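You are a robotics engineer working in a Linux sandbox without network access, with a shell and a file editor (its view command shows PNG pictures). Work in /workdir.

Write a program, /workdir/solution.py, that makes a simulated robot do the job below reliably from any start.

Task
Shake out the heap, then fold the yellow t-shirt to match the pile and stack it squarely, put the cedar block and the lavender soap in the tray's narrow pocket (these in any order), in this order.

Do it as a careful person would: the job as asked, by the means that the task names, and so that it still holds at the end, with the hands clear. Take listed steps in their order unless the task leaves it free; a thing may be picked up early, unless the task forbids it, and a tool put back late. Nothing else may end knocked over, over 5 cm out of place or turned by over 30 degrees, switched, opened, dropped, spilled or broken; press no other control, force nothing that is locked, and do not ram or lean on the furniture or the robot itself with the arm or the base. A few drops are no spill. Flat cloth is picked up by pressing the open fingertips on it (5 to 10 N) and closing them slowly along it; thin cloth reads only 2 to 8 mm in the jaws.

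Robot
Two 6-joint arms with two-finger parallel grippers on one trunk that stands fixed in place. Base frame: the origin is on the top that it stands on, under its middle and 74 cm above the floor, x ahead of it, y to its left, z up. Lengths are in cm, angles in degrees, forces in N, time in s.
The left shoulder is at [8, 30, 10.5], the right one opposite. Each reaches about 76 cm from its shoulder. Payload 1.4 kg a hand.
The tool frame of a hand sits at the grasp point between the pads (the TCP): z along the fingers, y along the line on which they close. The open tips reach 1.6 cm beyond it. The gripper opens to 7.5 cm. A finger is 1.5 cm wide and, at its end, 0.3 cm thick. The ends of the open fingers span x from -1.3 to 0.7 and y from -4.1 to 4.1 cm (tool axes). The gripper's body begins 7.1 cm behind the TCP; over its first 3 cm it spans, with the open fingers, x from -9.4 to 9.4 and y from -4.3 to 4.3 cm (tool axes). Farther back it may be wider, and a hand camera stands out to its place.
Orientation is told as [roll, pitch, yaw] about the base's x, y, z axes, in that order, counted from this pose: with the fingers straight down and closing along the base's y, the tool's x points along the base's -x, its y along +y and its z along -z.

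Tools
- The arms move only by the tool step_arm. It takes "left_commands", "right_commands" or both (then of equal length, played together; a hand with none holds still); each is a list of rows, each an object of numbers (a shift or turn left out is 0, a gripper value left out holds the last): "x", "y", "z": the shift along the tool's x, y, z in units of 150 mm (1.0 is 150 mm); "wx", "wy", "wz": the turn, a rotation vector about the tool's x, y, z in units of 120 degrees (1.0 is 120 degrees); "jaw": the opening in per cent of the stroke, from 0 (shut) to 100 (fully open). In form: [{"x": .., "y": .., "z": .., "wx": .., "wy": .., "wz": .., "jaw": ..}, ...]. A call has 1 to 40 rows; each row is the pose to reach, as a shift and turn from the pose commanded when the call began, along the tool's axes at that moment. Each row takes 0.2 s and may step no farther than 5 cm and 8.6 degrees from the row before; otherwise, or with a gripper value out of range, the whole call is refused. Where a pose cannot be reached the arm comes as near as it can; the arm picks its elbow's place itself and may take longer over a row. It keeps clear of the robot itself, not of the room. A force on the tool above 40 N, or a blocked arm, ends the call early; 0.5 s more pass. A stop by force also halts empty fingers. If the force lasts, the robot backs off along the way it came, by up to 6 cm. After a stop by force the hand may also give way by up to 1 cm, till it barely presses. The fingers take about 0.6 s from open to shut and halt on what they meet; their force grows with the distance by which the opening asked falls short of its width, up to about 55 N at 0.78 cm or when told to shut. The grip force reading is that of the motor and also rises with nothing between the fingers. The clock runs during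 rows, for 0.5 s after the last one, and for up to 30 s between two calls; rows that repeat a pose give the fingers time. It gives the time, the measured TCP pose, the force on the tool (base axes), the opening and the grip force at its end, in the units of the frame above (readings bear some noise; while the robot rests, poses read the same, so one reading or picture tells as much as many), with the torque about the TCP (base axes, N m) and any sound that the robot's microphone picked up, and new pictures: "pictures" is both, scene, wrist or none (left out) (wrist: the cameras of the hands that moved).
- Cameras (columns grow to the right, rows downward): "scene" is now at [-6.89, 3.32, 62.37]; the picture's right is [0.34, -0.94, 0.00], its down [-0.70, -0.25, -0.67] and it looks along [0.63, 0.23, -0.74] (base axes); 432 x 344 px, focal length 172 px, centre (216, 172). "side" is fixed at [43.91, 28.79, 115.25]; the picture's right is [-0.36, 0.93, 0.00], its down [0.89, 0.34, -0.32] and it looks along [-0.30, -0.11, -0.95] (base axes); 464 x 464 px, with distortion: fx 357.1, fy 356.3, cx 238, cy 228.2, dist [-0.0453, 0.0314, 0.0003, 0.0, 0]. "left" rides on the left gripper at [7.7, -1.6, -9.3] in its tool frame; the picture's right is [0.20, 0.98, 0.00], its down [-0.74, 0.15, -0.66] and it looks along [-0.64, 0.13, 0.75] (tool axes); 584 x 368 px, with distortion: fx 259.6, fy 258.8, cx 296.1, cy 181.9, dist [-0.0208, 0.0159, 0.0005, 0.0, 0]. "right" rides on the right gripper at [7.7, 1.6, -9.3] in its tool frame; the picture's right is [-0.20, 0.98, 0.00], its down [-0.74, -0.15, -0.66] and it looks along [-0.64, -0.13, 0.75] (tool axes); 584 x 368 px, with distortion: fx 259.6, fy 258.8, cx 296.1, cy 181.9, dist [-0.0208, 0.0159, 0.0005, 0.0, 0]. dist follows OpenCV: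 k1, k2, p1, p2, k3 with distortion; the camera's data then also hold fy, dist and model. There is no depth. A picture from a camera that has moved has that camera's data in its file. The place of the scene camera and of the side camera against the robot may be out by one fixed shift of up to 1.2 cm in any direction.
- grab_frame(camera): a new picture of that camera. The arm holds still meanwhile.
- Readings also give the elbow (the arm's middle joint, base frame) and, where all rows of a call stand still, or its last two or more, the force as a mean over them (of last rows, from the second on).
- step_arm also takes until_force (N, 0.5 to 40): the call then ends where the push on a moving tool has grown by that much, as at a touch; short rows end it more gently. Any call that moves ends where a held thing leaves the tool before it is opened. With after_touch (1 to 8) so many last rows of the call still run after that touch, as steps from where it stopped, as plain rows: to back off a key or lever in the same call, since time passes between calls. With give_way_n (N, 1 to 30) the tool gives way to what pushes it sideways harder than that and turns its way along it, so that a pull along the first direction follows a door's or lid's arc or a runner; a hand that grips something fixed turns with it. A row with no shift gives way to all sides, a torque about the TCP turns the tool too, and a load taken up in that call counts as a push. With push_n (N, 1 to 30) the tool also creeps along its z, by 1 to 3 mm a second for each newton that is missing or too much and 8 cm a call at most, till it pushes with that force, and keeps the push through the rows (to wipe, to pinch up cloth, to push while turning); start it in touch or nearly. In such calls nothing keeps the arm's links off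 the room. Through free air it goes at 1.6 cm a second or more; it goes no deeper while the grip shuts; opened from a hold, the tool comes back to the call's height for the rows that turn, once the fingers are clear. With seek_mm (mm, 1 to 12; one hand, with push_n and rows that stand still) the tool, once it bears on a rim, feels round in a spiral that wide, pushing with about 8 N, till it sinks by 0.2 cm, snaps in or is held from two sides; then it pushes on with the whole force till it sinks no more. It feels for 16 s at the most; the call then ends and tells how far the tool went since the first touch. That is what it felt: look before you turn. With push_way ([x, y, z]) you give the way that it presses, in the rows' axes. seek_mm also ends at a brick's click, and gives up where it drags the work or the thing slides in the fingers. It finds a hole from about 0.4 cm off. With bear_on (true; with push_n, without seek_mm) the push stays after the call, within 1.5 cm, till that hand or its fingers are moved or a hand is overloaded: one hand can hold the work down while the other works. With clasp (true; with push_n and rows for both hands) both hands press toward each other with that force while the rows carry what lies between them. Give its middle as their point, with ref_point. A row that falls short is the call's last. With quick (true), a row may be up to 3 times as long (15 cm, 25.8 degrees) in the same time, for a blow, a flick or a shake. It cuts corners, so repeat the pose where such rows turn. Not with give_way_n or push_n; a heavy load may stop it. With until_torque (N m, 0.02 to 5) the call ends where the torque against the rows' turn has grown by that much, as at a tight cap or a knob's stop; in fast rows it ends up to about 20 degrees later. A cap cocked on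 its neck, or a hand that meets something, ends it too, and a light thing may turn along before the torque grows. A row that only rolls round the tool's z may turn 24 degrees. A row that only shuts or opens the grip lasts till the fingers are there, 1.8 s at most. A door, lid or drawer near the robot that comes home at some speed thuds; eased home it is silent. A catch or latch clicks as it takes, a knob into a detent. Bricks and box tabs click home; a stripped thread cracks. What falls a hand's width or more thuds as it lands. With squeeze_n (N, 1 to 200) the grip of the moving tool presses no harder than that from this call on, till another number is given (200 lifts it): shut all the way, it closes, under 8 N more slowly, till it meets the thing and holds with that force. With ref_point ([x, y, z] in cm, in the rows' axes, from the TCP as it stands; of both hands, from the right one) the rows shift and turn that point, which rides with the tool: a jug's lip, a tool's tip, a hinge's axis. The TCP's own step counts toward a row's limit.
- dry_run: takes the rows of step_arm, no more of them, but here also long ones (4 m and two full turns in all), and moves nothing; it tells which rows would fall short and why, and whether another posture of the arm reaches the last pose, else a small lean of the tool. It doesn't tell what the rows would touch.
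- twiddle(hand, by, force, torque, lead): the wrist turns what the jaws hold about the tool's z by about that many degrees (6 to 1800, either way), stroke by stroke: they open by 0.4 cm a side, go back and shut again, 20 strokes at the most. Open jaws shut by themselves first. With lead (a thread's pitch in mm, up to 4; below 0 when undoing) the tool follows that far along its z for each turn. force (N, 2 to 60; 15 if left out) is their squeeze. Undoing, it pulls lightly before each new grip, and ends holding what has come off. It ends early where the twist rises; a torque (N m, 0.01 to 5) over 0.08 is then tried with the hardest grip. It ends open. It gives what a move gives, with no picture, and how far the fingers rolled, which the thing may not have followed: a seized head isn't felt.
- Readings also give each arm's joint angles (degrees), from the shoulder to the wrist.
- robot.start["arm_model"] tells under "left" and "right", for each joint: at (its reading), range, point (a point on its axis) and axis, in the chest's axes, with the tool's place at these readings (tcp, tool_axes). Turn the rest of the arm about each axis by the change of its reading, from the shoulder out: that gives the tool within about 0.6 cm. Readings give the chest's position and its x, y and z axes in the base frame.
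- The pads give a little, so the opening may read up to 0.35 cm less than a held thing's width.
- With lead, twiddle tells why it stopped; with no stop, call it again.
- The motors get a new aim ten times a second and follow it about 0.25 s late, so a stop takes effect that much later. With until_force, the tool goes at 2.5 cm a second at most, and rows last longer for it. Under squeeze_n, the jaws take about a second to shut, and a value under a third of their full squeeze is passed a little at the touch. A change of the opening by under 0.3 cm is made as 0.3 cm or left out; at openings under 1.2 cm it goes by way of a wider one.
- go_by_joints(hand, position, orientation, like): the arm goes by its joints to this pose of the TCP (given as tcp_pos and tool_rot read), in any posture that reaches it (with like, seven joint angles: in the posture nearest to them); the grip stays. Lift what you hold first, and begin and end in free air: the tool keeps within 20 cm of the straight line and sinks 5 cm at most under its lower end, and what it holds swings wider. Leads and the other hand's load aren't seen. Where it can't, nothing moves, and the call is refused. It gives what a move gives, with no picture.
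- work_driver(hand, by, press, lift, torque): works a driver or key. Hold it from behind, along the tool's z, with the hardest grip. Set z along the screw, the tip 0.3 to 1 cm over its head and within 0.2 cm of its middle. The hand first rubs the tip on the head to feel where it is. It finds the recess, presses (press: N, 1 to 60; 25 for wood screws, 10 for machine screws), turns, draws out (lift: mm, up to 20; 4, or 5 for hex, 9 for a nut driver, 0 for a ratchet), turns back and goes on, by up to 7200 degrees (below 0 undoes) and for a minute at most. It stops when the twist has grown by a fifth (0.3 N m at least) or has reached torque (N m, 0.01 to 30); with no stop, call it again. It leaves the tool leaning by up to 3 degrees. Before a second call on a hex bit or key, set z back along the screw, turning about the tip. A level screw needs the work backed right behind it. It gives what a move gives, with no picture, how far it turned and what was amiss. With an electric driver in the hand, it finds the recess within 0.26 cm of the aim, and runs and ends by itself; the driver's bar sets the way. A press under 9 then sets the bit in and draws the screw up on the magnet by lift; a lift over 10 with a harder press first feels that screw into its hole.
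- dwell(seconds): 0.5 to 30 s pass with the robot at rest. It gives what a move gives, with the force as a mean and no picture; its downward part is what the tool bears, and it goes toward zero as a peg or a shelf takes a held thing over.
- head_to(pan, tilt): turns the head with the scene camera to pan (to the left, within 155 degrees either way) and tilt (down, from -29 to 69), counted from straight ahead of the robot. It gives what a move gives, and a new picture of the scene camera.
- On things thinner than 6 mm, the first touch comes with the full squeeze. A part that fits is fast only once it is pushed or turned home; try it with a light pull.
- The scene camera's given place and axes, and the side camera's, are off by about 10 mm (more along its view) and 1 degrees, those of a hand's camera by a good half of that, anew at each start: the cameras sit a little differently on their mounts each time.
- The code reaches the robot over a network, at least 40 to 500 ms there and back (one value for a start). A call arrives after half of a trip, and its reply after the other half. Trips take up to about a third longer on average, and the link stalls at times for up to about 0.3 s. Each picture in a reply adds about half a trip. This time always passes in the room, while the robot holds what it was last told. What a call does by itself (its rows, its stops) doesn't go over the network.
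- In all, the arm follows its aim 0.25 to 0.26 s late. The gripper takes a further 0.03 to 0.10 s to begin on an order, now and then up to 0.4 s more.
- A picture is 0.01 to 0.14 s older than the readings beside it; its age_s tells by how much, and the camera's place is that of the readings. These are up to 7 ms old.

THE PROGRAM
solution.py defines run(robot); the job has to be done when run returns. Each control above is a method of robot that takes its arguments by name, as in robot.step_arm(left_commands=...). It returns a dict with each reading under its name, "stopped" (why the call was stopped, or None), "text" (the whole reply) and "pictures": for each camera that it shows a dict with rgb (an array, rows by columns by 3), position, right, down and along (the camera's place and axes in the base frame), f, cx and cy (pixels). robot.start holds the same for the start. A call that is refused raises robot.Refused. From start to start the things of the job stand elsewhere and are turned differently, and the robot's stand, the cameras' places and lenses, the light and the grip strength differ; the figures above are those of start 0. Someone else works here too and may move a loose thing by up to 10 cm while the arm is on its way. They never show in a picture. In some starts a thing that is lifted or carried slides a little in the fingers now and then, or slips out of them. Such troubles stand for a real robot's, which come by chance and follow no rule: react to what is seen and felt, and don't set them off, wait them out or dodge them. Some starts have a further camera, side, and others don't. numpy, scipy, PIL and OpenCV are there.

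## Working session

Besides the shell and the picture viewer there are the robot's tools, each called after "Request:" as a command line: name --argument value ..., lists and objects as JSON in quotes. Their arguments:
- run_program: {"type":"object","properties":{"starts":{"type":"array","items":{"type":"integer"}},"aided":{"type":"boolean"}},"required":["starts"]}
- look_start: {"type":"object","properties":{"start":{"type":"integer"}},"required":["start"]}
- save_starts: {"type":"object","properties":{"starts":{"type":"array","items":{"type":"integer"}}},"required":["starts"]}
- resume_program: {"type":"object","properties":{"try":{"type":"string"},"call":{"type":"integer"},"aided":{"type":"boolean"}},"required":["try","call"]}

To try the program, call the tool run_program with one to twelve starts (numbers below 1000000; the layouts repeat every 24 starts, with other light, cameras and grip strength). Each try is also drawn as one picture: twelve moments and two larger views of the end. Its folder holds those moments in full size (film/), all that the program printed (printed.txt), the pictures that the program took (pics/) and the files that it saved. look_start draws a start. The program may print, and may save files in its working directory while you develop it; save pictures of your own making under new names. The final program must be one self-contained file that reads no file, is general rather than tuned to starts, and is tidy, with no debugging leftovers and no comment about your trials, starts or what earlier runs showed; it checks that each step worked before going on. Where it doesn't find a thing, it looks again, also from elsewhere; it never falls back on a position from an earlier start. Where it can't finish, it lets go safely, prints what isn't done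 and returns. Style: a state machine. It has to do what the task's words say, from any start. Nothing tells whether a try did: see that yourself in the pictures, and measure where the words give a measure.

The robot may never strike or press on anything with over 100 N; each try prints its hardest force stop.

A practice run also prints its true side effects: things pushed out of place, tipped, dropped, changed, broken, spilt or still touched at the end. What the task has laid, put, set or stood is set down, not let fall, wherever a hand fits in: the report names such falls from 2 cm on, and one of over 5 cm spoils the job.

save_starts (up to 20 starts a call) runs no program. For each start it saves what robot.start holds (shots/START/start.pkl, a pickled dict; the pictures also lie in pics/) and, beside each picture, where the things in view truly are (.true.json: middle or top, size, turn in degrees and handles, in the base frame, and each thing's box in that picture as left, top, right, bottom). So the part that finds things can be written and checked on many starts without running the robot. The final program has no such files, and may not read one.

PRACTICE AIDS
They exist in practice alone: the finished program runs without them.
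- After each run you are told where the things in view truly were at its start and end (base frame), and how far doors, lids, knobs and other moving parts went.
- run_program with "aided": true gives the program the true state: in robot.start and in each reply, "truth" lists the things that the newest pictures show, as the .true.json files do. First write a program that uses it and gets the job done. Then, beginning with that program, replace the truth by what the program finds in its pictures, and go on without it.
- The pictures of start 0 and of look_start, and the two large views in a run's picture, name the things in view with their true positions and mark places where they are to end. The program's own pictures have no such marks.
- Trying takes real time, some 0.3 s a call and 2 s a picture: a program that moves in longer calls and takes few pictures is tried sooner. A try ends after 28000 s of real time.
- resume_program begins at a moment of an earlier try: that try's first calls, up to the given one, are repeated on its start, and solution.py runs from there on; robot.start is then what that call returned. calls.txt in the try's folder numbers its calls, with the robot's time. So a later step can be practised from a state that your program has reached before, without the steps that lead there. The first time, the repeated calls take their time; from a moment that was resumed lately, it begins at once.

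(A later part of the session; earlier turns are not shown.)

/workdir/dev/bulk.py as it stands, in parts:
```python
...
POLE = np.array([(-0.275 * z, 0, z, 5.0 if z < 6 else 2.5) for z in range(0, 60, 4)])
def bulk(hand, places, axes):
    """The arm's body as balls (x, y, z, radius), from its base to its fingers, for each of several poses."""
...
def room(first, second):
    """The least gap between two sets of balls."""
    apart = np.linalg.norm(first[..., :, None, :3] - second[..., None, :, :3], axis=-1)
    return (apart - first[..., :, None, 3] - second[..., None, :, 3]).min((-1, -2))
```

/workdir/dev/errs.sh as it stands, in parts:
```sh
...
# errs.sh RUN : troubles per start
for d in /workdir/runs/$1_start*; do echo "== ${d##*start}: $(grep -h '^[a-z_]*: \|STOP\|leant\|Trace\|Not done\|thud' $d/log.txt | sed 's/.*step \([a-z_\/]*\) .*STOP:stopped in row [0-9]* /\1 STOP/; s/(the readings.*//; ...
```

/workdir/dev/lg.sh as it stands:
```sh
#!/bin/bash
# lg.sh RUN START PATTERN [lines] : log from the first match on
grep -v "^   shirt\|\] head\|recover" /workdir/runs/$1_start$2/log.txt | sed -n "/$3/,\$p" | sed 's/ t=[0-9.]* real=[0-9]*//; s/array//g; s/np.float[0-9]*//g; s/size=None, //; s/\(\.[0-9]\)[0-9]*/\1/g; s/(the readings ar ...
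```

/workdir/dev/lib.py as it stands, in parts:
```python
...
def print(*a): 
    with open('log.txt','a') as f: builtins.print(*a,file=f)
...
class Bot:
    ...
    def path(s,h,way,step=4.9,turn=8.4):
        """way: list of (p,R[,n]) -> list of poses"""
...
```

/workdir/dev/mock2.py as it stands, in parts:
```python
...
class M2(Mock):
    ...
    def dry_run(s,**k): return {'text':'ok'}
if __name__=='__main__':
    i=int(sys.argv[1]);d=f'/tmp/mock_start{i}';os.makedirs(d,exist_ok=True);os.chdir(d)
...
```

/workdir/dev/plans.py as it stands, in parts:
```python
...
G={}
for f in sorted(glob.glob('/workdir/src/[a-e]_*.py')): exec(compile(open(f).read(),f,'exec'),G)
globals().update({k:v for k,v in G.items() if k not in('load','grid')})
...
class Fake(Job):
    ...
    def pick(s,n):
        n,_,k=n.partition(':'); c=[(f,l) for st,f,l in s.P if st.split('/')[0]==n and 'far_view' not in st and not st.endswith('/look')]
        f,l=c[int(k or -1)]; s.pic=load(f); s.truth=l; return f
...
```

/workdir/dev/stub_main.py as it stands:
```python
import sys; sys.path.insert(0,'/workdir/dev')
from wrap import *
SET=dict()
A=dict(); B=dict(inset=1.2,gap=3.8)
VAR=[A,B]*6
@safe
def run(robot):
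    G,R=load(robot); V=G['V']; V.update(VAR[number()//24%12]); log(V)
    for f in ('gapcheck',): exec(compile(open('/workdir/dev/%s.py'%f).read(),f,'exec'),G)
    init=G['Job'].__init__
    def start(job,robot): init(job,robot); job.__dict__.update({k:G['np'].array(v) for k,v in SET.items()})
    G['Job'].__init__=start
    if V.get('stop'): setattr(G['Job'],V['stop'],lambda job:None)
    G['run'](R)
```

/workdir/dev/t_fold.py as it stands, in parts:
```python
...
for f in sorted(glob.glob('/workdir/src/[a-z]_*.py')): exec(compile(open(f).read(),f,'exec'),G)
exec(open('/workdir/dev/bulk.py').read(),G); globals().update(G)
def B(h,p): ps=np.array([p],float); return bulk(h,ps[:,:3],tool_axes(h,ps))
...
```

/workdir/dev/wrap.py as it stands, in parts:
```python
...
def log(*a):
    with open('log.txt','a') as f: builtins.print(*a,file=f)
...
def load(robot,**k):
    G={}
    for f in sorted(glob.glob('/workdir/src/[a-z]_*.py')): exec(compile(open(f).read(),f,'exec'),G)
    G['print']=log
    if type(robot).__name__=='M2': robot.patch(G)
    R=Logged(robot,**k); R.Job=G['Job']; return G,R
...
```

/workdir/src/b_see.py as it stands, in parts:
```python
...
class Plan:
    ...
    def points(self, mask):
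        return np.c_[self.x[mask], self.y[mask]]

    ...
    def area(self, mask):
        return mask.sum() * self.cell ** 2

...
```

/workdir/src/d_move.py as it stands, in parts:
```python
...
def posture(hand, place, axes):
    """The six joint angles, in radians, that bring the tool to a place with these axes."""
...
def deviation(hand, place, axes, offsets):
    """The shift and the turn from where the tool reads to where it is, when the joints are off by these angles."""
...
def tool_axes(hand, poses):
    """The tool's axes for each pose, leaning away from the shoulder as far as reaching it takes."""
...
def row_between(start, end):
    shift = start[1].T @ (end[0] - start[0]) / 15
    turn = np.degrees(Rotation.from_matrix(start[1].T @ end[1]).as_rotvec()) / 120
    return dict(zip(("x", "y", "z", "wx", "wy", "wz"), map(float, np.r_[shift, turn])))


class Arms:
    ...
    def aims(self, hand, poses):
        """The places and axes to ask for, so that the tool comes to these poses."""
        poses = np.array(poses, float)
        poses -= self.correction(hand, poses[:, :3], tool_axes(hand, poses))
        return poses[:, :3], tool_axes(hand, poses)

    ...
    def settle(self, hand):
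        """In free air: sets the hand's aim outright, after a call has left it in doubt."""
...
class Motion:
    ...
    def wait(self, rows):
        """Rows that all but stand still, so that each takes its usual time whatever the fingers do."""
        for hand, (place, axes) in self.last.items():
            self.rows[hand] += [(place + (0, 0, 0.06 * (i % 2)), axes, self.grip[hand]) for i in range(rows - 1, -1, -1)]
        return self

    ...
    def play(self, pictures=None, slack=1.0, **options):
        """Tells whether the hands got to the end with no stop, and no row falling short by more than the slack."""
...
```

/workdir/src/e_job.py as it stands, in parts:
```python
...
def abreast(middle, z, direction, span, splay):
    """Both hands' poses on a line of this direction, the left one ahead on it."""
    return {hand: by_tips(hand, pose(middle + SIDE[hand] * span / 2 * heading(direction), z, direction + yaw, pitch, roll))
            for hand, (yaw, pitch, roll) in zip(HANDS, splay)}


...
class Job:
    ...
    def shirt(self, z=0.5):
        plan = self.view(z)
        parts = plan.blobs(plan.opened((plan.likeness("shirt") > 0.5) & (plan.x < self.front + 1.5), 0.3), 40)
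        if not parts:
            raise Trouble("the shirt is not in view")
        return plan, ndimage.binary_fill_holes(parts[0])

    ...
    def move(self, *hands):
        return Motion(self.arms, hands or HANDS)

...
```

View /workdir/out/a.png

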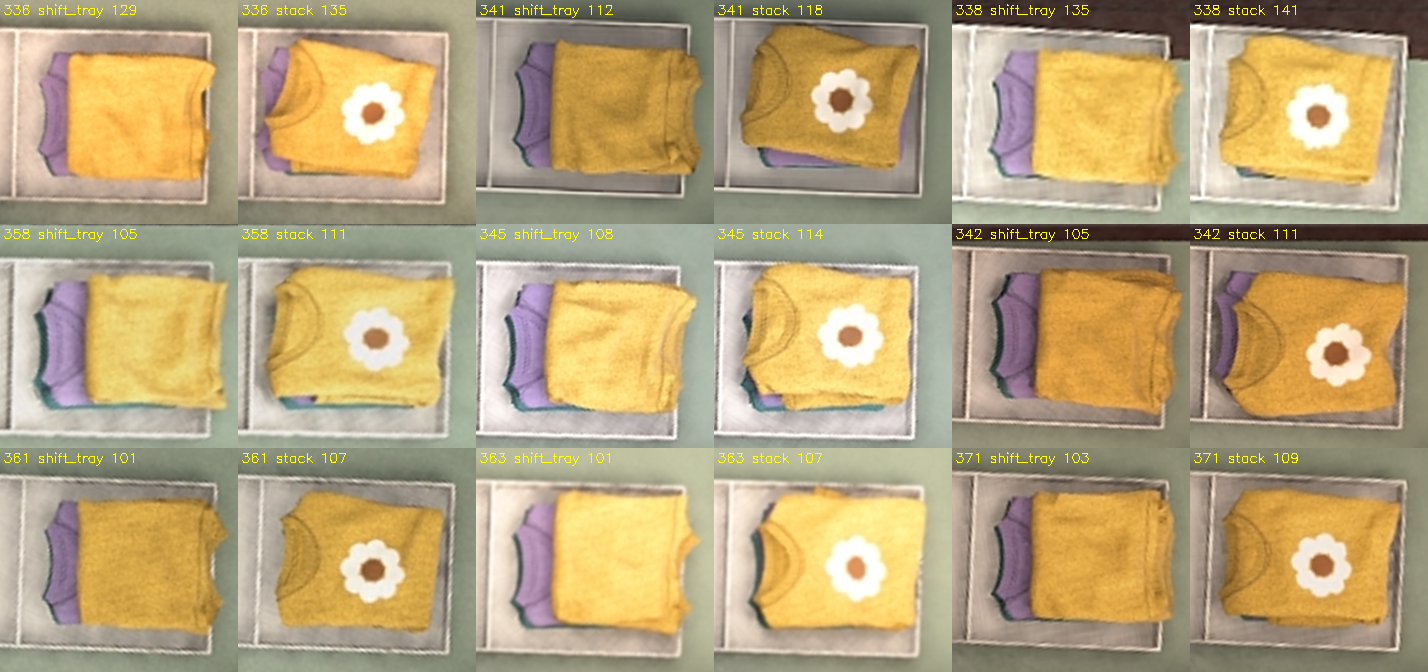

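```bash
cd /workdir/dev; for s in 336 341 338 358 345 383 361 363 371 342 367 379; do echo -n "$s: "; grep -h "^   shirt" ../runs/041_start$s/log.txt | sed "s/.*'open',\([0-9.]*\),.*/\1/" | uniq | head -9 | tr '\n' ' '; grep -h "sleeve/pinch" ../runs/041_start$s/log.txt | sed 's/.* o\([0-9.]*\) g.*/o\1/' | tr '\n' ' '; echo; done; W=300 ./lg.sh 041 338 "take_right_sl" 12;  W=300 ./lg.sh 041 379 "take_right_sl" 12; W=250 ./lg.sh 041 379 "^mid" 40 | tail -30
```

```text
336: 0.2 0.24 0.72 0.91 0.71 0.72 0.5 0.26 0.27 o0.23 o0.23 
341: 0.21 0.24 0.62 0.87 0.66 0.71 0.5 0.27 o0.23 o0.23 
338: 0.2 0.24 0.53 0.8 0.81 0.58 0.67 0.52 0.5 o0.24 o3.39 o0.28 
358: 0.2 0.24 0.58 0.87 0.66 0.71 0.5 0.26 0.29 o0.22 o0.31 o0.31 
345: 0.21 0.24 0.71 0.92 0.7 0.72 0.52 0.49 0.25 o0.22 o0.19 
383: 0.21 0.24 0.6 0.87 0.66 0.71 0.51 0.52 0.28 o0.24 o0.26 
361: 0.2 0.24 0.69 0.89 0.67 0.69 0.51 0.26 0.27 o0.23 o0.27 
363: 0.2 0.24 0.74 0.88 0.68 0.69 0.5 0.49 0.26 o0.21 o0.17 
371: 0.2 0.24 0.73 0.89 0.66 0.67 0.5 0.27 0.28 o0.23 o0.2 o0.2 
342: 0.2 0.24 0.66 0.84 0.63 0.71 0.52 0.28 0.29 o0.18 o0.21 
367: 0.21 0.24 0.23 0.56 0.87 0.66 0.69 0.52 0.5 o0.22 o0.0 o0.31 
379: 0.21 0.24 0.55 0.8 0.81 0.59 0.68 0.62 0.49 o0.23 o3.8 o0.31 
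[33] step take_right_sleeve/pinch | r [20.0,-4.3,2.0] [8,-1,55] F[0,2,7] o0.2 g55
[34] step take_right_sleeve/carry | r [23.0,-9.4,3.6] [7,0,54] F[1,2,-1] o0.2 g55
tip [ 8.1 14.7] 73.5 109.4
[37] step take_left_sleeve/pinch STOP:stopped in row 13 (left hand): the arm was blocked (arm near the robot's body) | l [8.1,14.5,2.0] [-6,1,24] F[0,0,0] o3.3 g0
take_left_sleeve: the hands did not get to the shirt
tip [ 7.9 14.2] 69.4 112.0
 dry left : row 3, 4, 5 (row 3: the robot's body; short by 2.8 cm and 0.0 degrees; no clear posture reaches the la
 dry left : row 3, 4, 5 (row 3: the robot's body; short by 2.7 cm and 0.0 degrees; no clear posture reaches the la
 dry left : row 3, 4, 5 (row 3: the robot's body; short by 2.5 cm and 0.0 degrees; no clear posture reaches the la
 dry left : row 3, 4, 5 (row 3: the robot's body; short by 2.4 cm and 0.0 degrees; no clear posture reaches the la
 dry left : row 3, 4, 5 (row 3: the robot's body; short by 8.9 cm and 0.0 degrees; no clear posture reaches the la
 dry left : row 3, 4, 5 (row 3: the robot's body; short by 2.8 cm and 0.0 degrees; no clear posture reaches the la
[31] step take_right_sleeve/pinch | r [25.8,3.4,1.8] [6,-1,69] F[0,0,4] o0.2 g52
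[32] step take_right_sleeve/carry | r [30.0,-1.5,2.8] [7,0,69] F[2,2,-1] o0.2 g51
tip [10.9 17.6] 74.3 121.6
[35] step take_left_sleeve/pinch STOP:stopped in row 14 (left hand): the arm was blocked (hand on something outside) | l [11.1,15.6,2.4] [-6,1,34] F[0,0,0] o3.8 g0
take_left_sleeve: the hands did not get to the shirt
tip [11.4 16.7] 66.5 120.3
 dry left : row 3, 4, 5 (row 3: the robot's body; short by 1.1 cm and 0.0 degrees; no clear posture reaches the la
 dry left : row 3, 4, 5 (row 3: the robot's body; short by 0.8 cm and 0.0 degrees; no clear posture reaches the la
 dry left : row 3, 4, 5 (row 3: the robot's body; short by 0.6 cm and 0.0 degrees; no clear posture reaches the la
 dry left : row 4, 5 (row 4: the robot's body; short by 0.9 cm and 0.0 degrees; no clear posture reaches the last 
 dry left : row 3, 4, 5 (row 3: the robot's body; short by 1.0 cm and 0.0 degrees; no clear posture reaches the la
 dry left : row 3, 4, 5 (row 3: the robot's body; short by 1.3 cm and 0.0 degrees; no clear posture reaches the la
 gap -3.4 row 0 own 3.4 row 0 of 6
 > left (row 1: the other arm; short by 9.0 cm and 1.0 degrees)
tray [ 27.6 18.8 -91. ] Box(middle=([27.6, 18.9]), yaw=(-91.0), contrast=(0.2))
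mid [15.5 62.5 0. ] [ 27.6 18.9 -91. ] [3.1 0.6]
fold [35.1 -4.1] [19.6 -4.1] -2.8 21.8
[127] step draw_up/take_fold/pinch STOP:stopped in row 15 (left hand): the force on the tool passed its limit at 40 N | l [35.8,-5.9,2.6] [-14,22,6] F[6,-3,3] o3.5 g0 | r [17.5,-2.3,2.7] [-10,-23,24] F[-1,0,2] o3.5 g0
draw_up: the hands did not get to the shirt
tray [ 27.6 18.9 -91. ] Box(middle=([27.6 , 18.8]), yaw=(-91.0), contrast=(0.2))
mid [15.5 62.5 0. ] [ 27.6 18.8 -91. ] [3.1 0.6]
fold [35.1 -4.1 ] [20.2 -4.1] -4.0 21.9
[139] step draw_up/take_fold/pinch STOP:stopped in row 18 (left hand): the force on the tool passed its limit at 40 N | l [36.2,-6.9,2.5] [-17,21,4] F[5,-3,2] o1.5 g0 | r [18.9,-2.9,2.9] [-13,-25,24] F[0,0,2] o0.2 g52
[140] step draw_up/take_fold/pinch | l [36.1,-6.6,3.4] [-17,21,4] F[1,-1,-1] o0.0 g41
draw_up: the fingers caught too little cloth
tray [ 27.6 18.8 -91. ] Box(middle=([27.6, 18.9]), yaw=(-91.0), contrast=(0.2))
mid [15.5 62.5 0. ] [ 27.6 18.9 -91. ] [3.1 0.6]
fold [34.3 -3.9 ] [20.5 -4.1] -2.5 21.7
[152] step draw_up/take_fold/pinch | l [35.8,-6.0,2.1] [-14,22,7] F[-3,4,5] o0.0 g40 | r [18.5,-2.9,2.6] [-13,-24,26] F[-1,0,14] o0.2 g52
draw_up: the fingers caught too little cloth
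tray [ 27.6 18.9 -91. ] Box(middle=([27.6, 18.9]), yaw=(-91.0), contrast=(0.2))
back [ 27.6 18.9 -91. ] [15.5 62.5 0. ]
[164] step return_tray/slide_tray | l [13.2,10.4,2.5] [0,-1,-89] F[0,1,2] o4.2 g0
[165] step return_tray/slide_tray | l [13.8,10.5,2.4] [0,-1,-89] F[-1,0,2] o0.4 g52
[166] step return_tray/slide_tray | l [23.6,52.1,2.4] [2,0,-2] F[3,2,0] o0.4 g52
[167] step return_tray/slide_tray | l [23.4,51.6,2.4] [2,-1,-2] F[-3,-4,-2] o0.4 g52
[168] step return_tray/slide_tray | l [22.6,51.1,13.1] [0,1,2] F[0,1,-2] o2.9 g0
[169] step return_tray/find_tray/far_view | l [26.4,-11.0,16.6] [-10,-14,-27] F[-2,3,-3] o2.9 g0
tray [15.5 62.5 0. ] Box(middle=([16.9, 63.1 ]), yaw=(-4.0), contrast=(0.1))
back [16.9 63.1 -4. ] [15.5 62.5 0. ]
[172] step return_tray/aside | l [23.4,43.0,15.0] [1,0,2] F[-1,-2,0] o2.9 g0
take block [ 32.2 -32.9] 10 [10. 0. 0.]
```

```bash
cd /workdir/dev; cat bulk.py; grep -h "^errors" ../runs/041_start{379,336,341,367}/log.txt; cat > t_gap.py <<'EOF'
import glob
G={}
for f in sorted(glob.glob('/workdir/src/[a-e]_*.py')): exec(compile(open(f).read(),f,'exec'),G)
exec(open('/workdir/dev/bulk.py').read(),G); globals().update(G)
def rep(P):
    B=[];J=[]
    for h in HANDS:
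        p=P[h][None]; ax=tool_axes(h,p); B.append(bulk(h,p[:,:3],ax)); J.append(np.degrees(posture(h,p[:,:3],ax))[0,2])
        r=Rotation.from_matrix(ax[0]@DOWN).as_euler('ZYX',degrees=True)*(1,-1,1); J.append(r.round().astype(int).tolist())
    own=[float(np.minimum(room(b[:,14:],b[:,:7]),room(b,POLE))[0].round(1)) for b in B]
    return 'gap %.1f own %s elbow %.0f %s | %.0f %s'%(room(*B)[0],own,*J)
if __name__=='__main__':
    for span in (15,):
      for L in [(10,-25,-8),(10,-15,-12),(20,-15,-12),(25,-12,-12),(30,-10,-12),(20,-8,-14),(35,-5,-12)]:
        for R in [(24,23,-11),(30,23,-11),(24,28,-14)]:
            print(span,L,R,rep(abreast(vec(27.7,-5.3),1.5,-3,span,(L,R))))
    for span in (16,15,13.5):
        print(span)
        for share,z,*a in HALF_FOLD: print('  ',share,rep(abreast(vec(19.5+span/2,15-35*share),max(z,1.5),0,span,a)))
EOF
python3 t_gap.py
```

```text
HAND_BULK = np.array([(-4.4, 0, -13.5, 3.5), (-4.4, 0, -10.5, 3.6), (-4.4, 2, -8.3, 3), (-4.4, -2, -8.3, 3),
                      (-6.9, 0, -8.3, 2.8), (-1.9, 0, -8.3, 2.8), (-2.5, 0, -5, 2.8), (-0.8, 0, -1.5, 2.2),
                      (2, 0, -9.2, 1.3), (5, 0, -9.5, 1.3), (8.4, 0, -9.7, 2.4)])
POLE = np.array([(-0.275 * z, 0, z, 5.0 if z < 6 else 2.5) for z in range(0, 60, 4)])
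def bulk(hand, places, axes):
    """The arm's body as balls (x, y, z, radius), from its base to its fingers, for each of several poses."""
    swing, lift, elbow, bend = posture(hand, places, axes).T[:4, :, None]
    way = lambda angle: np.c_[np.sin(angle) * np.cos(swing), np.sin(angle) * np.sin(swing), np.cos(angle)]
    root = SHOULDER[hand] + 2 * way(0 * lift + np.pi / 2)
    knee = root + UPPER_ARM * way(lift)
    hump, cuff = knee + 5 * way(lift + elbow - np.pi / 2), knee + FOREARM * way(lift + elbow)
    wrist = cuff + WRIST * way(lift + elbow + bend)
    links = [(0 * root + SHOULDER[hand] - (0, 0, 7), root, 4.6, 2), (root + 5 * way(lift), knee - 4 * way(lift), 3.3, 5),
             (knee, hump + 2 * way(lift + elbow), 4.8, 2), (hump + 6 * way(lift + elbow), cuff, 3.7, 5),
             (wrist, wrist + 7 * way(lift + elbow + bend - np.pi / 2), 3.6, 3)]
    balls = [np.c_[a + share * (b - a), np.full(len(a), radius)] for a, b, radius, count in links
             for share in np.linspace(0, 1, count)]
    balls += [np.c_[places + axes @ ball[:3], np.full(len(places), ball[3])] for ball in HAND_BULK]
    return np.stack(balls, 1)


def room(first, second):
    """The least gap between two sets of balls."""
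    apart = np.linalg.norm(first[..., :, None, :3] - second[..., None, :, :3], axis=-1)
    return (apart - first[..., :, None, 3] - second[..., None, :, 3]).min((-1, -2))


errors left 4 [ 0.3  0.6 -0.   3.5 -0.   2.1  0.2 -0.2 -0.2  0.1  0.1  0.1]
errors right 4 [-0.2  0.3  0.2  4.6  0.3  3.1 -0.1  0.3 -1.1 -0.2 -0.1  0. ]
errors left 4 [ 0.6  0.6  0.   4.7 -1.2  0.6 -0.1  0.5  0.9 -0.2 -0.1 -0. ]
errors right 4 [-0.5  0.3  0.1 -1.   0.7  1.1  0.3  0.1 -0.2 -0.1  0.3  0.1]
errors left 4 [ 0.4  0.6 -0.  -1.7 -0.8  2.1  0.6  0.4  0.1 -0.3  0.5  0.2]
errors right 4 [-0.1  0.1 -0.2 -2.2 -0.7  3.3  0.3 -0.5 -0.2  0.2  0.2  0.1]
errors left 4 [ 0.5  0.5  0.  -2.4 -1.9  4.4  0.9 -0.2 -0.8  0.2  0.3  0.1]
errors right 4 [-1.1  0.8  0.   1.3  3.1  1.  -0.1  0.1  0.1 -0.  -0.   0.1]
15 (10, -25, -8) (24, 23, -11) gap 4.5 own [16.7, 4.7] elbow 25 [5, -22, -13] | 108 [21, 23, -11]
15 (10, -25, -8) (30, 23, -11) gap 4.8 own [16.7, 5.7] elbow 25 [5, -22, -13] | 110 [27, 23, -11]
15 (10, -25, -8) (24, 28, -14) gap 5.5 own [16.7, 3.8] elbow 25 [5, -22, -13] | 109 [21, 28, -14]
15 (10, -15, -12) (24, 23, -11) gap 2.9 own [19.1, 4.7] elbow 40 [7, -15, -12] | 108 [21, 23, -11]
15 (10, -15, -12) (30, 23, -11) gap 3.2 own [19.1, 5.7] elbow 40 [7, -15, -12] | 110 [27, 23, -11]
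15 (10, -15, -12) (24, 28, -14) gap 3.9 own [19.1, 3.8] elbow 40 [7, -15, -12] | 109 [21, 28, -14]
15 (20, -15, -12) (24, 23, -11) gap 2.9 own [21.1, 4.7] elbow 51 [17, -15, -12] | 108 [21, 23, -11]
15 (20, -15, -12) (30, 23, -11) gap 3.3 own [21.1, 5.7] elbow 51 [17, -15, -12] | 110 [27, 23, -11]
15 (20, -15, -12) (24, 28, -14) gap 4.0 own [21.1, 3.8] elbow 51 [17, -15, -12] | 109 [21, 28, -14]
15 (25, -12, -12) (24, 23, -11) gap 2.6 own [21.1, 4.7] elbow 58 [22, -12, -12] | 108 [21, 23, -11]
15 (25, -12, -12) (30, 23, -11) gap 2.9 own [21.1, 5.7] elbow 58 [22, -12, -12] | 110 [27, 23, -11]
15 (25, -12, -12) (24, 28, -14) gap 3.6 own [21.1, 3.8] elbow 58 [22, -12, -12] | 109 [21, 28, -14]
15 (30, -10, -12) (24, 23, -11) gap 2.6 own [21.1, 4.7] elbow 63 [27, -10, -12] | 108 [21, 23, -11]
15 (30, -10, -12) (30, 23, -11) gap 3.0 own [21.1, 5.7] elbow 63 [27, -10, -12] | 110 [27, 23, -11]
15 (30, -10, -12) (24, 28, -14) gap 3.6 own [21.1, 3.8] elbow 63 [27, -10, -12] | 109 [21, 28, -14]
15 (20, -8, -14) (24, 23, -11) gap 1.4 own [21.1, 4.7] elbow 61 [17, -8, -14] | 108 [21, 23, -11]
15 (20, -8, -14) (30, 23, -11) gap 1.8 own [21.1, 5.7] elbow 61 [17, -8, -14] | 110 [27, 23, -11]
15 (20, -8, -14) (24, 28, -14) gap 2.5 own [21.1, 3.8] elbow 61 [17, -8, -14] | 109 [21, 28, -14]
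15 (35, -5, -12) (24, 23, -11) gap 2.4 own [21.0, 4.7] elbow 69 [32, -5, -12] | 108 [21, 23, -11]
15 (35, -5, -12) (30, 23, -11) gap 2.4 own [21.0, 5.7] elbow 69 [32, -5, -12] | 110 [27, 23, -11]
15 (35, -5, -12) (24, 28, -14) gap 3.5 own [21.0, 3.8] elbow 69 [32, -5, -12] | 109 [21, 28, -14]
16
   0.0 gap -1.0 own [13.3, 7.1] elbow 63 [8, -20, 0] | 65 [15, 28, 0]
   0.0 gap 5.2 own [13.2, 5.6] elbow 68 [8, -20, -10] | 89 [12, 28, 20]
   0.12 gap 5.3 own [13.5, 6.9] elbow 72 [0, -10, -25] | 84 [5, 28, 15]
   0.48 gap 5.4 own [15.5, 7.7] elbow 45 [0, -12, -30] | 90 [0, 26, 8]
   0.85 gap 5.8 own [19.0, 6.7] elbow 23 [-12, 2, -31] | 119 [-3, 23, 8]
   1.0 gap 5.0 own [19.8, 2.8] elbow 22 [-20, 10, -32] | 129 [-8, 11, 4]
15
   0.0 gap -0.9 own [13.4, 7.1] elbow 67 [8, -20, 0] | 65 [15, 28, 0]
   0.0 gap 4.3 own [13.2, 5.6] elbow 72 [8, -20, -10] | 89 [12, 28, 20]
   0.12 gap 4.6 own [13.4, 6.9] elbow 75 [0, -10, -25] | 84 [5, 28, 15]
   0.48 gap 4.7 own [15.8, 7.7] elbow 50 [0, -12, -30] | 90 [0, 26, 8]
   0.85 gap 5.0 own [18.7, 6.7] elbow 22 [-12, 0, -30] | 119 [-3, 23, 8]
   1.0 gap 4.3 own [19.7, 2.8] elbow 23 [-20, 9, -31] | 129 [-8, 11, 4]
13.5
   0.0 gap -0.7 own [13.4, 7.1] elbow 72 [8, -20, 0] | 65 [15, 28, 0]
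   0.0 gap 3.0 own [13.1, 5.6] elbow 77 [8, -20, -10] | 89 [12, 28, 20]
   0.12 gap 3.7 own [13.3, 6.9] elbow 80 [0, -10, -25] | 84 [5, 28, 15]
   0.48 gap 3.7 own [16.2, 7.7] elbow 55 [0, -12, -30] | 90 [0, 26, 8]
   0.85 gap 3.9 own [19.5, 6.7] elbow 31 [-12, 0, -30] | 119 [-3, 23, 8]
   1.0 gap 3.4 own [19.6, 2.8] elbow 25 [-20, 8, -30] | 129 [-8, 11, 4]
```

```bash
cd /workdir/dev; cat > t_fold2.py <<'EOF'
import sys,re
from t_gap import *
rows=[]
for d in sorted(sum([glob.glob('/workdir/runs/%s_start*'%r) for r in sys.argv[1:]],[])):
    E={};fold=None
    for l in open(d+'/log.txt'):
        if l.startswith('errors'): E[l.split()[1]]=np.array(l.split('[')[1].strip(']\n').split(),float)
        if l.startswith('fold ['): n=[float(x) for x in re.findall(r'-?\d+\.\d*(?:e-?\d+)?',l)]; fold=n
        if 'take_fold/pinch' in l and fold:
            for h,k in zip(HANDS,(0,2)):
                m=re.search(r'\| %s (\[.*?\]) (\[.*?\]) F(\[.*?\]) o([\d.]+) g(\d+)'%h[0],l)
                if not m: continue
                p=np.array(eval(m[1]));ax=Rotation.from_euler('xyz',eval(m[2]),degrees=True).as_matrix()@DOWN
                s,t=deviation(h,p,ax,E[h][:6]); ax=t@ax; p=p+s; tip=p+1.6*ax[:,2]
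                e=Rotation.from_matrix(ax@DOWN).as_euler('ZYX',degrees=True)*(1,-1,1)
                rows.append((h,l.split()[2].split('/')[0],float(m[4]),d.split('/')[-1],e.round().tolist(),(tip[:2]-fold[k:k+2]).round(1).tolist(),round(tip[2],1),eval(m[3]),'STOP' in l))
            fold=None
for r in sorted(rows): print(*r)
EOF
python3 t_fold2.py 041
```

```text
left draw_up 0.0 041_start379 [6.0, -25.0, -12.0] [1.3, -1.7] -0.4 [-3, 4, 5] False
left draw_up 0.39 041_start336 [3.0, -24.0, -17.0] [0.3, -1.4] -0.1 [-2, 3, 5] False
left draw_up 0.39 041_start342 [4.0, -21.0, -14.0] [-0.0, -1.0] -0.0 [4, 1, 6] False
left draw_up 0.4 041_start345 [4.0, -23.0, -16.0] [0.1, -0.7] -0.2 [-2, 2, 3] False
left draw_up 0.44 041_start363 [4.0, -20.0, -16.0] [-0.1, -1.1] 0.0 [-2, 2, 4] False
left draw_up 0.46 041_start341 [5.0, -22.0, -15.0] [0.1, -1.3] -0.4 [-2, 1, 3] False
left draw_up 0.47 041_start371 [4.0, -19.0, -15.0] [-0.1, -0.8] -0.2 [-4, 2, 4] False
left draw_up 0.49 041_start338 [3.0, -21.0, -14.0] [-0.2, -0.8] -0.4 [-1, 1, 3] False
left draw_up 0.49 041_start383 [4.0, -18.0, -16.0] [0.1, -0.9] 0.0 [-2, 2, 4] False
left draw_up 0.5 041_start358 [6.0, -24.0, -14.0] [-0.2, -1.0] -0.1 [-5, 4, 2] False
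left draw_up 0.55 041_start361 [3.0, -21.0, -15.0] [-0.2, -1.2] -0.0 [-3, 4, 2] False
left draw_up 1.56 041_start379 [3.0, -24.0, -15.0] [1.0, -2.4] -0.1 [5, -3, 2] True
left draw_up 1.9 041_start379 [4.0, -22.0, -16.0] [1.4, -2.2] -0.4 [1, -1, 3] True
left draw_up 3.59 041_start379 [5.0, -25.0, -12.0] [0.5, -1.3] 0.1 [6, -3, 3] True
left stack 0.24 041_start342 [2.0, -16.0, -18.0] [0.2, -0.8] 3.9 [-3, 2, 1] False
left stack 0.32 041_start336 [7.0, -25.0, -13.0] [1.4, -1.6] 4.0 [1, 0, 4] False
left stack 0.4 041_start345 [2.0, -22.0, -17.0] [0.3, -1.0] 4.4 [2, 1, 5] False
left stack 0.47 041_start371 [5.0, -18.0, -17.0] [0.2, -1.0] 4.5 [-1, 3, 6] False
left stack 0.48 041_start358 [5.0, -23.0, -16.0] [0.0, -1.4] 4.5 [-4, 3, 3] False
left stack 0.48 041_start363 [2.0, -16.0, -20.0] [0.2, -1.6] 4.7 [1, 0, 6] False
left stack 0.48 041_start383 [2.0, -17.0, -18.0] [0.1, -1.6] 4.4 [-2, 2, 2] False
left stack 0.49 041_start338 [4.0, -20.0, -16.0] [0.3, -1.1] 4.4 [0, 1, 4] False
left stack 0.49 041_start341 [4.0, -20.0, -18.0] [-0.0, -1.3] 4.4 [0, 1, 5] False
left stack 0.59 041_start361 [6.0, -21.0, -16.0] [0.2, -1.5] 4.3 [2, 0, 5] False
right draw_up 0.18 041_start379 [23.0, 21.0, -16.0] [0.7, -0.6] 0.4 [0, 0, 1] True
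right draw_up 0.21 041_start379 [22.0, 22.0, -16.0] [0.7, -0.9] 0.3 [0, 0, 2] True
right draw_up 0.23 041_start379 [24.0, 21.0, -16.0] [-0.0, -0.9] -0.0 [-1, 0, 14] False
right draw_up 0.31 041_start358 [23.0, 28.0, -13.0] [0.8, -0.6] 0.2 [-1, -1, 12] False
right draw_up 0.31 041_start371 [20.0, 25.0, -8.0] [0.5, -0.3] 0.3 [-1, 0, 12] False
right draw_up 0.38 041_start341 [22.0, 28.0, -9.0] [1.0, -0.3] 0.2 [-1, -1, 10] False
right draw_up 0.39 041_start383 [23.0, 27.0, -12.0] [0.7, -1.0] 0.2 [-2, -1, 13] False
right draw_up 0.47 041_start361 [20.0, 26.0, -11.0] [0.8, -0.3] 0.2 [0, -2, 11] False
right draw_up 0.48 041_start336 [21.0, 25.0, -11.0] [0.7, -0.8] 0.2 [-2, -1, 13] False
right draw_up 0.49 041_start338 [20.0, 27.0, -13.0] [0.7, -0.4] 0.1 [-1, -1, 11] False
right draw_up 0.51 041_start342 [21.0, 25.0, -12.0] [0.6, -1.3] 0.3 [-1, -2, 12] False
right draw_up 0.57 041_start363 [22.0, 22.0, -12.0] [0.5, -1.1] 0.2 [0, 0, 12] False
right draw_up 0.71 041_start345 [21.0, 27.0, -11.0] [0.8, -1.0] 0.4 [-1, -2, 12] False
right draw_up 3.56 041_start379 [22.0, 20.0, -13.0] [-0.2, -0.3] 0.0 [-1, 0, 2] True
right stack 0.15 041_start341 [21.0, 28.0, -8.0] [0.4, -0.5] 4.7 [-3, -1, 12] False
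right stack 0.16 041_start336 [23.0, 24.0, -9.0] [-0.2, -0.7] 4.3 [-3, -2, 9] False
right stack 0.28 041_start358 [23.0, 27.0, -13.0] [0.2, -0.8] 4.8 [-3, -1, 12] False
right stack 0.31 041_start371 [22.0, 25.0, -9.0] [0.4, -0.8] 4.8 [-2, 0, 12] False
right stack 0.34 041_start383 [20.0, 26.0, -12.0] [0.3, -1.0] 4.9 [-2, -1, 12] False
right stack 0.39 041_start361 [23.0, 26.0, -12.0] [0.6, -0.6] 4.8 [-1, 0, 10] False
right stack 0.42 041_start338 [22.0, 27.0, -13.0] [0.4, -0.6] 4.7 [-1, -1, 13] False
right stack 0.43 041_start345 [21.0, 25.0, -10.0] [-0.4, -1.2] 4.9 [-2, -1, 14] False
right stack 0.51 041_start342 [20.0, 24.0, -11.0] [0.1, -1.2] 4.8 [-2, -2, 14] False
right stack 0.57 041_start363 [20.0, 22.0, -13.0] [0.4, -1.2] 4.8 [-1, 0, 12] False
```

```bash
cd /workdir; cat > solution.py <<'EOF'
import sys; sys.path.insert(0,'/workdir/dev')
from wrap import *
@safe
def run(robot):
    G,R=load(robot,side=False); globals().update({k:v for k,v in G.items() if k not in('run','print')})
    j=Job(R); j.move().by(z=4).to(ASIDE,50).play()
    for h in HANDS: j.arms.settle(h)
    A=j.arms
    for jaw in (0,3.4,7.5):
        j.move('left').jaw(jaw).wait(5).play()
        for end in ([8.3,14,.7,19,0,-6],[11.3,17,.7,32,0,-6],[8.3,14,.7,-1,0,-6],[8.3,14,.7,-21,0,-6],[11.3,17,.7,-8,0,-6],[11.3,17,.7,-28,0,-6]):
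            end=np.array(end); way=[np.r_[26,end[1],12,end[3:]],np.r_[end[:2],11,end[3:]],end]
            rows=[row_between(A.aim['left'],r) for r in zip(*A.aims('left',way))]
            out=[]
            for extra in ({},{'jaw':100}):
                t=robot.dry_run(left_commands=[dict(r,**extra) for r in rows])['text']
                out.append(re.findall(r'short by ([\d.]+)',t) if 'fall short' in t else t[:60])
            log(jaw,end,out)
EOF
```

```text
(no output)
```

Request:
run_program --starts '[2]' --aided true

```text
start 2: the program ran to its end; ended at 11 s after 42 calls; force stops 0; side effects: none; picture: runs/042_start2/film.png
truly, at the start (base frame, cm): yellow t-shirt middle [13.9, 5.1, 3.2], its own corners (two of the hem, then the upper outer ends) [[21.8, 5.5, 0.1], [14.6, 4.7, 0.1], [9.0, 15.0, 0.1], [19.3, -2.7, 0.1]], the middle of its top edge [5.5, 7.4, 0.5], 20% lying open; cedar block middle [23.2, -14.5, 1.0], turned 89.0 degrees; tray's narrow pocket top [1.3, 63.0, 0.4], turned 90.0 degrees; lavender soap middle [13.6, -18.6, 1.0], turned 63.0 degrees; folded t-shirt middle [18.9, 63.2, 3.6], turned 91.0 degrees; folded t-shirt middle [18.1, 63.1, 1.5], turned 89.0 degrees; drawer tray middle [15.5, 63.0, 1.3], turned 90.0 degrees
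truly, at the end (base frame, cm): yellow t-shirt middle [13.9, 5.1, 3.2], its own corners (two of the hem, then the upper outer ends) [[21.8, 5.5, 0.1], [14.6, 4.7, 0.1], [9.0, 15.0, 0.1], [19.3, -2.7, 0.1]], the middle of its top edge [5.5, 7.4, 0.5], 20% lying open; cedar block middle [23.2, -14.5, 1.0], turned 89.0 degrees; tray's narrow pocket top [1.3, 63.0, 0.4], turned 90.0 degrees; lavender soap middle [13.6, -18.6, 1.0], turned 63.0 degrees; folded t-shirt middle [18.9, 63.2, 3.6], turned 91.0 degrees; folded t-shirt middle [18.1, 63.1, 1.5], turned 89.0 degrees; drawer tray middle [15.5, 63.0, 1.3], turned 90.0 degrees
```

```bash
cd /workdir; cat runs/042_start2/log.txt | cut -c1-200; grep -h "^errors" runs/041_start338/log.txt; grep -B8 "take_right_sleeve/pinch" runs/041_start338/log.txt | cut -c1-200
```

```text
[1] step  t=2.1 real=2 | l [24.3,41.8,14.8] [0,0,0] F[3,2,2] o7.5 g0 | r [24.1,-41.9,14.8] [0,0,0] F[4,-2,2] o7.5 g0
[2] go_b  t=2.9 real=3 | l [24.2,42.0,14.9] [0,0,0] F[1,0,0] o7.5 g0
[3] go_b  t=3.6 real=4 | r [24.1,-41.9,14.8] [0,0,0] F[0,1,0] o7.5 g0
[4] step  t=5.6 real=6 | l [24.2,42.0,14.9] [0,0,0] F[0,1,1] o0.0 g40
0 [ 8.3 14.   0.7 19.   0.  -6. ] ['every row is in reach', 'every row is in reach']
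0 [11.3 17.   0.7 32.   0.  -6. ] ['every row is in reach', 'every row is in reach']
0 [ 8.3 14.   0.7 -1.   0.  -6. ] ['every row is in reach', 'every row is in reach']
0 [  8.3  14.    0.7 -21.    0.   -6. ] ['every row is in reach', 'every row is in reach']
0 [11.3 17.   0.7 -8.   0.  -6. ] ['every row is in reach', 'every row is in reach']
0 [ 11.3  17.    0.7 -28.    0.   -6. ] ['every row is in reach', 'every row is in reach']
[5] step  t=8.0 real=11 | l [24.2,42.0,14.9] [0,0,0] F[2,0,0] o3.4 g0
3.4 [ 8.3 14.   0.7 19.   0.  -6. ] ['every row is in reach', 'every row is in reach']
3.4 [11.3 17.   0.7 32.   0.  -6. ] [['2.8'], ['2.8']]
3.4 [ 8.3 14.   0.7 -1.   0.  -6. ] ['every row is in reach', 'every row is in reach']
3.4 [  8.3  14.    0.7 -21.    0.   -6. ] ['every row is in reach', 'every row is in reach']
3.4 [11.3 17.   0.7 -8.   0.  -6. ] ['every row is in reach', 'every row is in reach']
3.4 [ 11.3  17.    0.7 -28.    0.   -6. ] ['every row is in reach', 'every row is in reach']
[6] step  t=10.4 real=15 | l [24.2,42.0,14.9] [0,0,0] F[1,0,0] o7.5 g0
7.5 [ 8.3 14.   0.7 19.   0.  -6. ] [['4.3'], ['4.3']]
7.5 [11.3 17.   0.7 32.   0.  -6. ] [['7.4'], ['7.4']]
7.5 [ 8.3 14.   0.7 -1.   0.  -6. ] [['4.1'], ['4.1']]
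7.5 [  8.3  14.    0.7 -21.    0.   -6. ] ['every row is in reach', 'every row is in reach']
7.5 [11.3 17.   0.7 -8.   0.  -6. ] ['every row is in reach', 'every row is in reach']
7.5 [ 11.3  17.    0.7 -28.    0.   -6. ] ['every row is in reach', 'every row is in reach']
errors left 4 [-0.1 -0.1 -0.  -0.8  1.4  5.5 -0.1 -0.1 -0.6  0.1 -0.1  0. ]
errors right 4 [ 0.9  0.  -0.2 -1.3 -3.2 -0.   0.2  0.2  0.9 -0.2  0.  -0.1]
   dry right : row 3, 4, 5 (row 3:  the robot's body; short by 4.0 cm and 0.0 degrees; no clear posture reaches the l
   dry right : row 3, 4, 5 (row 3:  the robot's body; short by 1.4 cm and 0.0 degrees; no clear posture reaches the l
take soap [ 13.7 -18.5] 62 [-28. -15.   0.]
[27] step clear_area/take t=52.6 real=103 | r [13.7,-18.6,2.4] [0,15,-29] F[1,-2,3] o5.53 g32
   gap 40.1 row 0 own 0.3 row 6 of 20
[29] step clear_area/put/bring t=57.5 real=112 | r [24.3,-32.5,1.6] [0,14,89] F[-1,1,4] o5.53 g32
[30] step clear_area/put/let_go/aside t=61.2 real=117 | r [24.2,-41.6,14.7] [0,0,0] F[-2,2,-2] o7.49 g0
[31] step clear_area t=62.2 real=119 | r [24.2,-41.6,14.7] [0,0,0] F[-2,2,-2] o7.49 g0
[33] step take_right_sleeve/pinch t=67.8 real=161 | r [20.0,-4.3,2.0] [8,-1,55] F[0,2,7] o0.24 g55
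```

```bash
cd /workdir/dev; cp stub_main.py ../solution.py
cat > /tmp/t.py <<'EOF'
import sys; sys.path.insert(0,'/workdir/dev'); sys.argv=['x']
from plans import *
for d in sorted(glob.glob('/workdir/runs/04[01]_start*')):
    rs=d.split('/')[-1].replace('start','')
    try:
        j=Fake(rs); j.pick('spread'); plan,mask=j.shirt()
    except Exception as e: continue
    near=np.clip(j.front-26,12,18); x,y=plan.points(mask).T
    print(rs,round(j.front),[np.ptp(y[x>near+k]) for k in (10,14,18)],round(x.max()-near,1),round(x[y>15].max()-near,1),plan.area(mask),plan.area(mask&(plan.x>near+12)&(plan.x<near+22)))
EOF
python3 /tmp/t.py
```

```text
040_290 37 [np.float64(39.0), np.float64(39.0), np.float64(37.5)] 26.2 26.2 865.1875 354.9375
040_301 52 [np.float64(38.25), np.float64(38.25), np.float64(38.25)] 35.2 23.5 874.0 325.6875
040_307 37 [np.float64(36.75), np.float64(36.75), np.float64(32.5)] 26.2 17.5 726.125 311.0625
040_310 47 [np.float64(38.75), np.float64(38.75), np.float64(38.25)] 30.2 26.0 878.1875 342.6875
040_311 47 [np.float64(39.0), np.float64(39.0), np.float64(38.75)] 30.2 25.8 875.0 342.5
041_336 51 [np.float64(41.5), np.float64(41.5), np.float64(41.5)] 34.8 25.2 895.625 345.8125
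041_338 37 [np.float64(36.25), np.float64(36.25), np.float64(34.75)] 26.2 26.2 827.1875 326.875
041_341 47 [np.float64(41.5), np.float64(41.5), np.float64(41.5)] 30.2 26.2 898.625 360.5625
041_342 42 [np.float64(38.25), np.float64(38.25), np.float64(36.25)] 27.5 27.2 815.25 348.0
041_345 52 [np.float64(41.25), np.float64(41.25), np.float64(41.25)] 35.0 25.8 927.125 347.8125
041_358 47 [np.float64(41.0), np.float64(41.0), np.float64(41.0)] 30.0 26.2 879.0 359.5
041_361 52 [np.float64(41.0), np.float64(41.0), np.float64(41.0)] 35.5 26.5 962.875 357.875
041_363 52 [np.float64(40.5), np.float64(40.5), np.float64(40.25)] 35.2 26.5 874.875 331.875
041_367 47 [np.float64(41.25), np.float64(41.25), np.float64(41.25)] 30.0 25.8 824.8125 338.6875
041_371 52 [np.float64(40.25), np.float64(40.25), np.float64(40.25)] 35.0 26.2 909.0625 340.0
041_379 37 [np.float64(36.5), np.float64(36.5), np.float64(33.5)] 26.2 26.0 721.8125 316.5
041_383 47 [np.float64(42.0), np.float64(42.0), np.float64(42.0)] 30.2 27.0 892.4375 360.25
```

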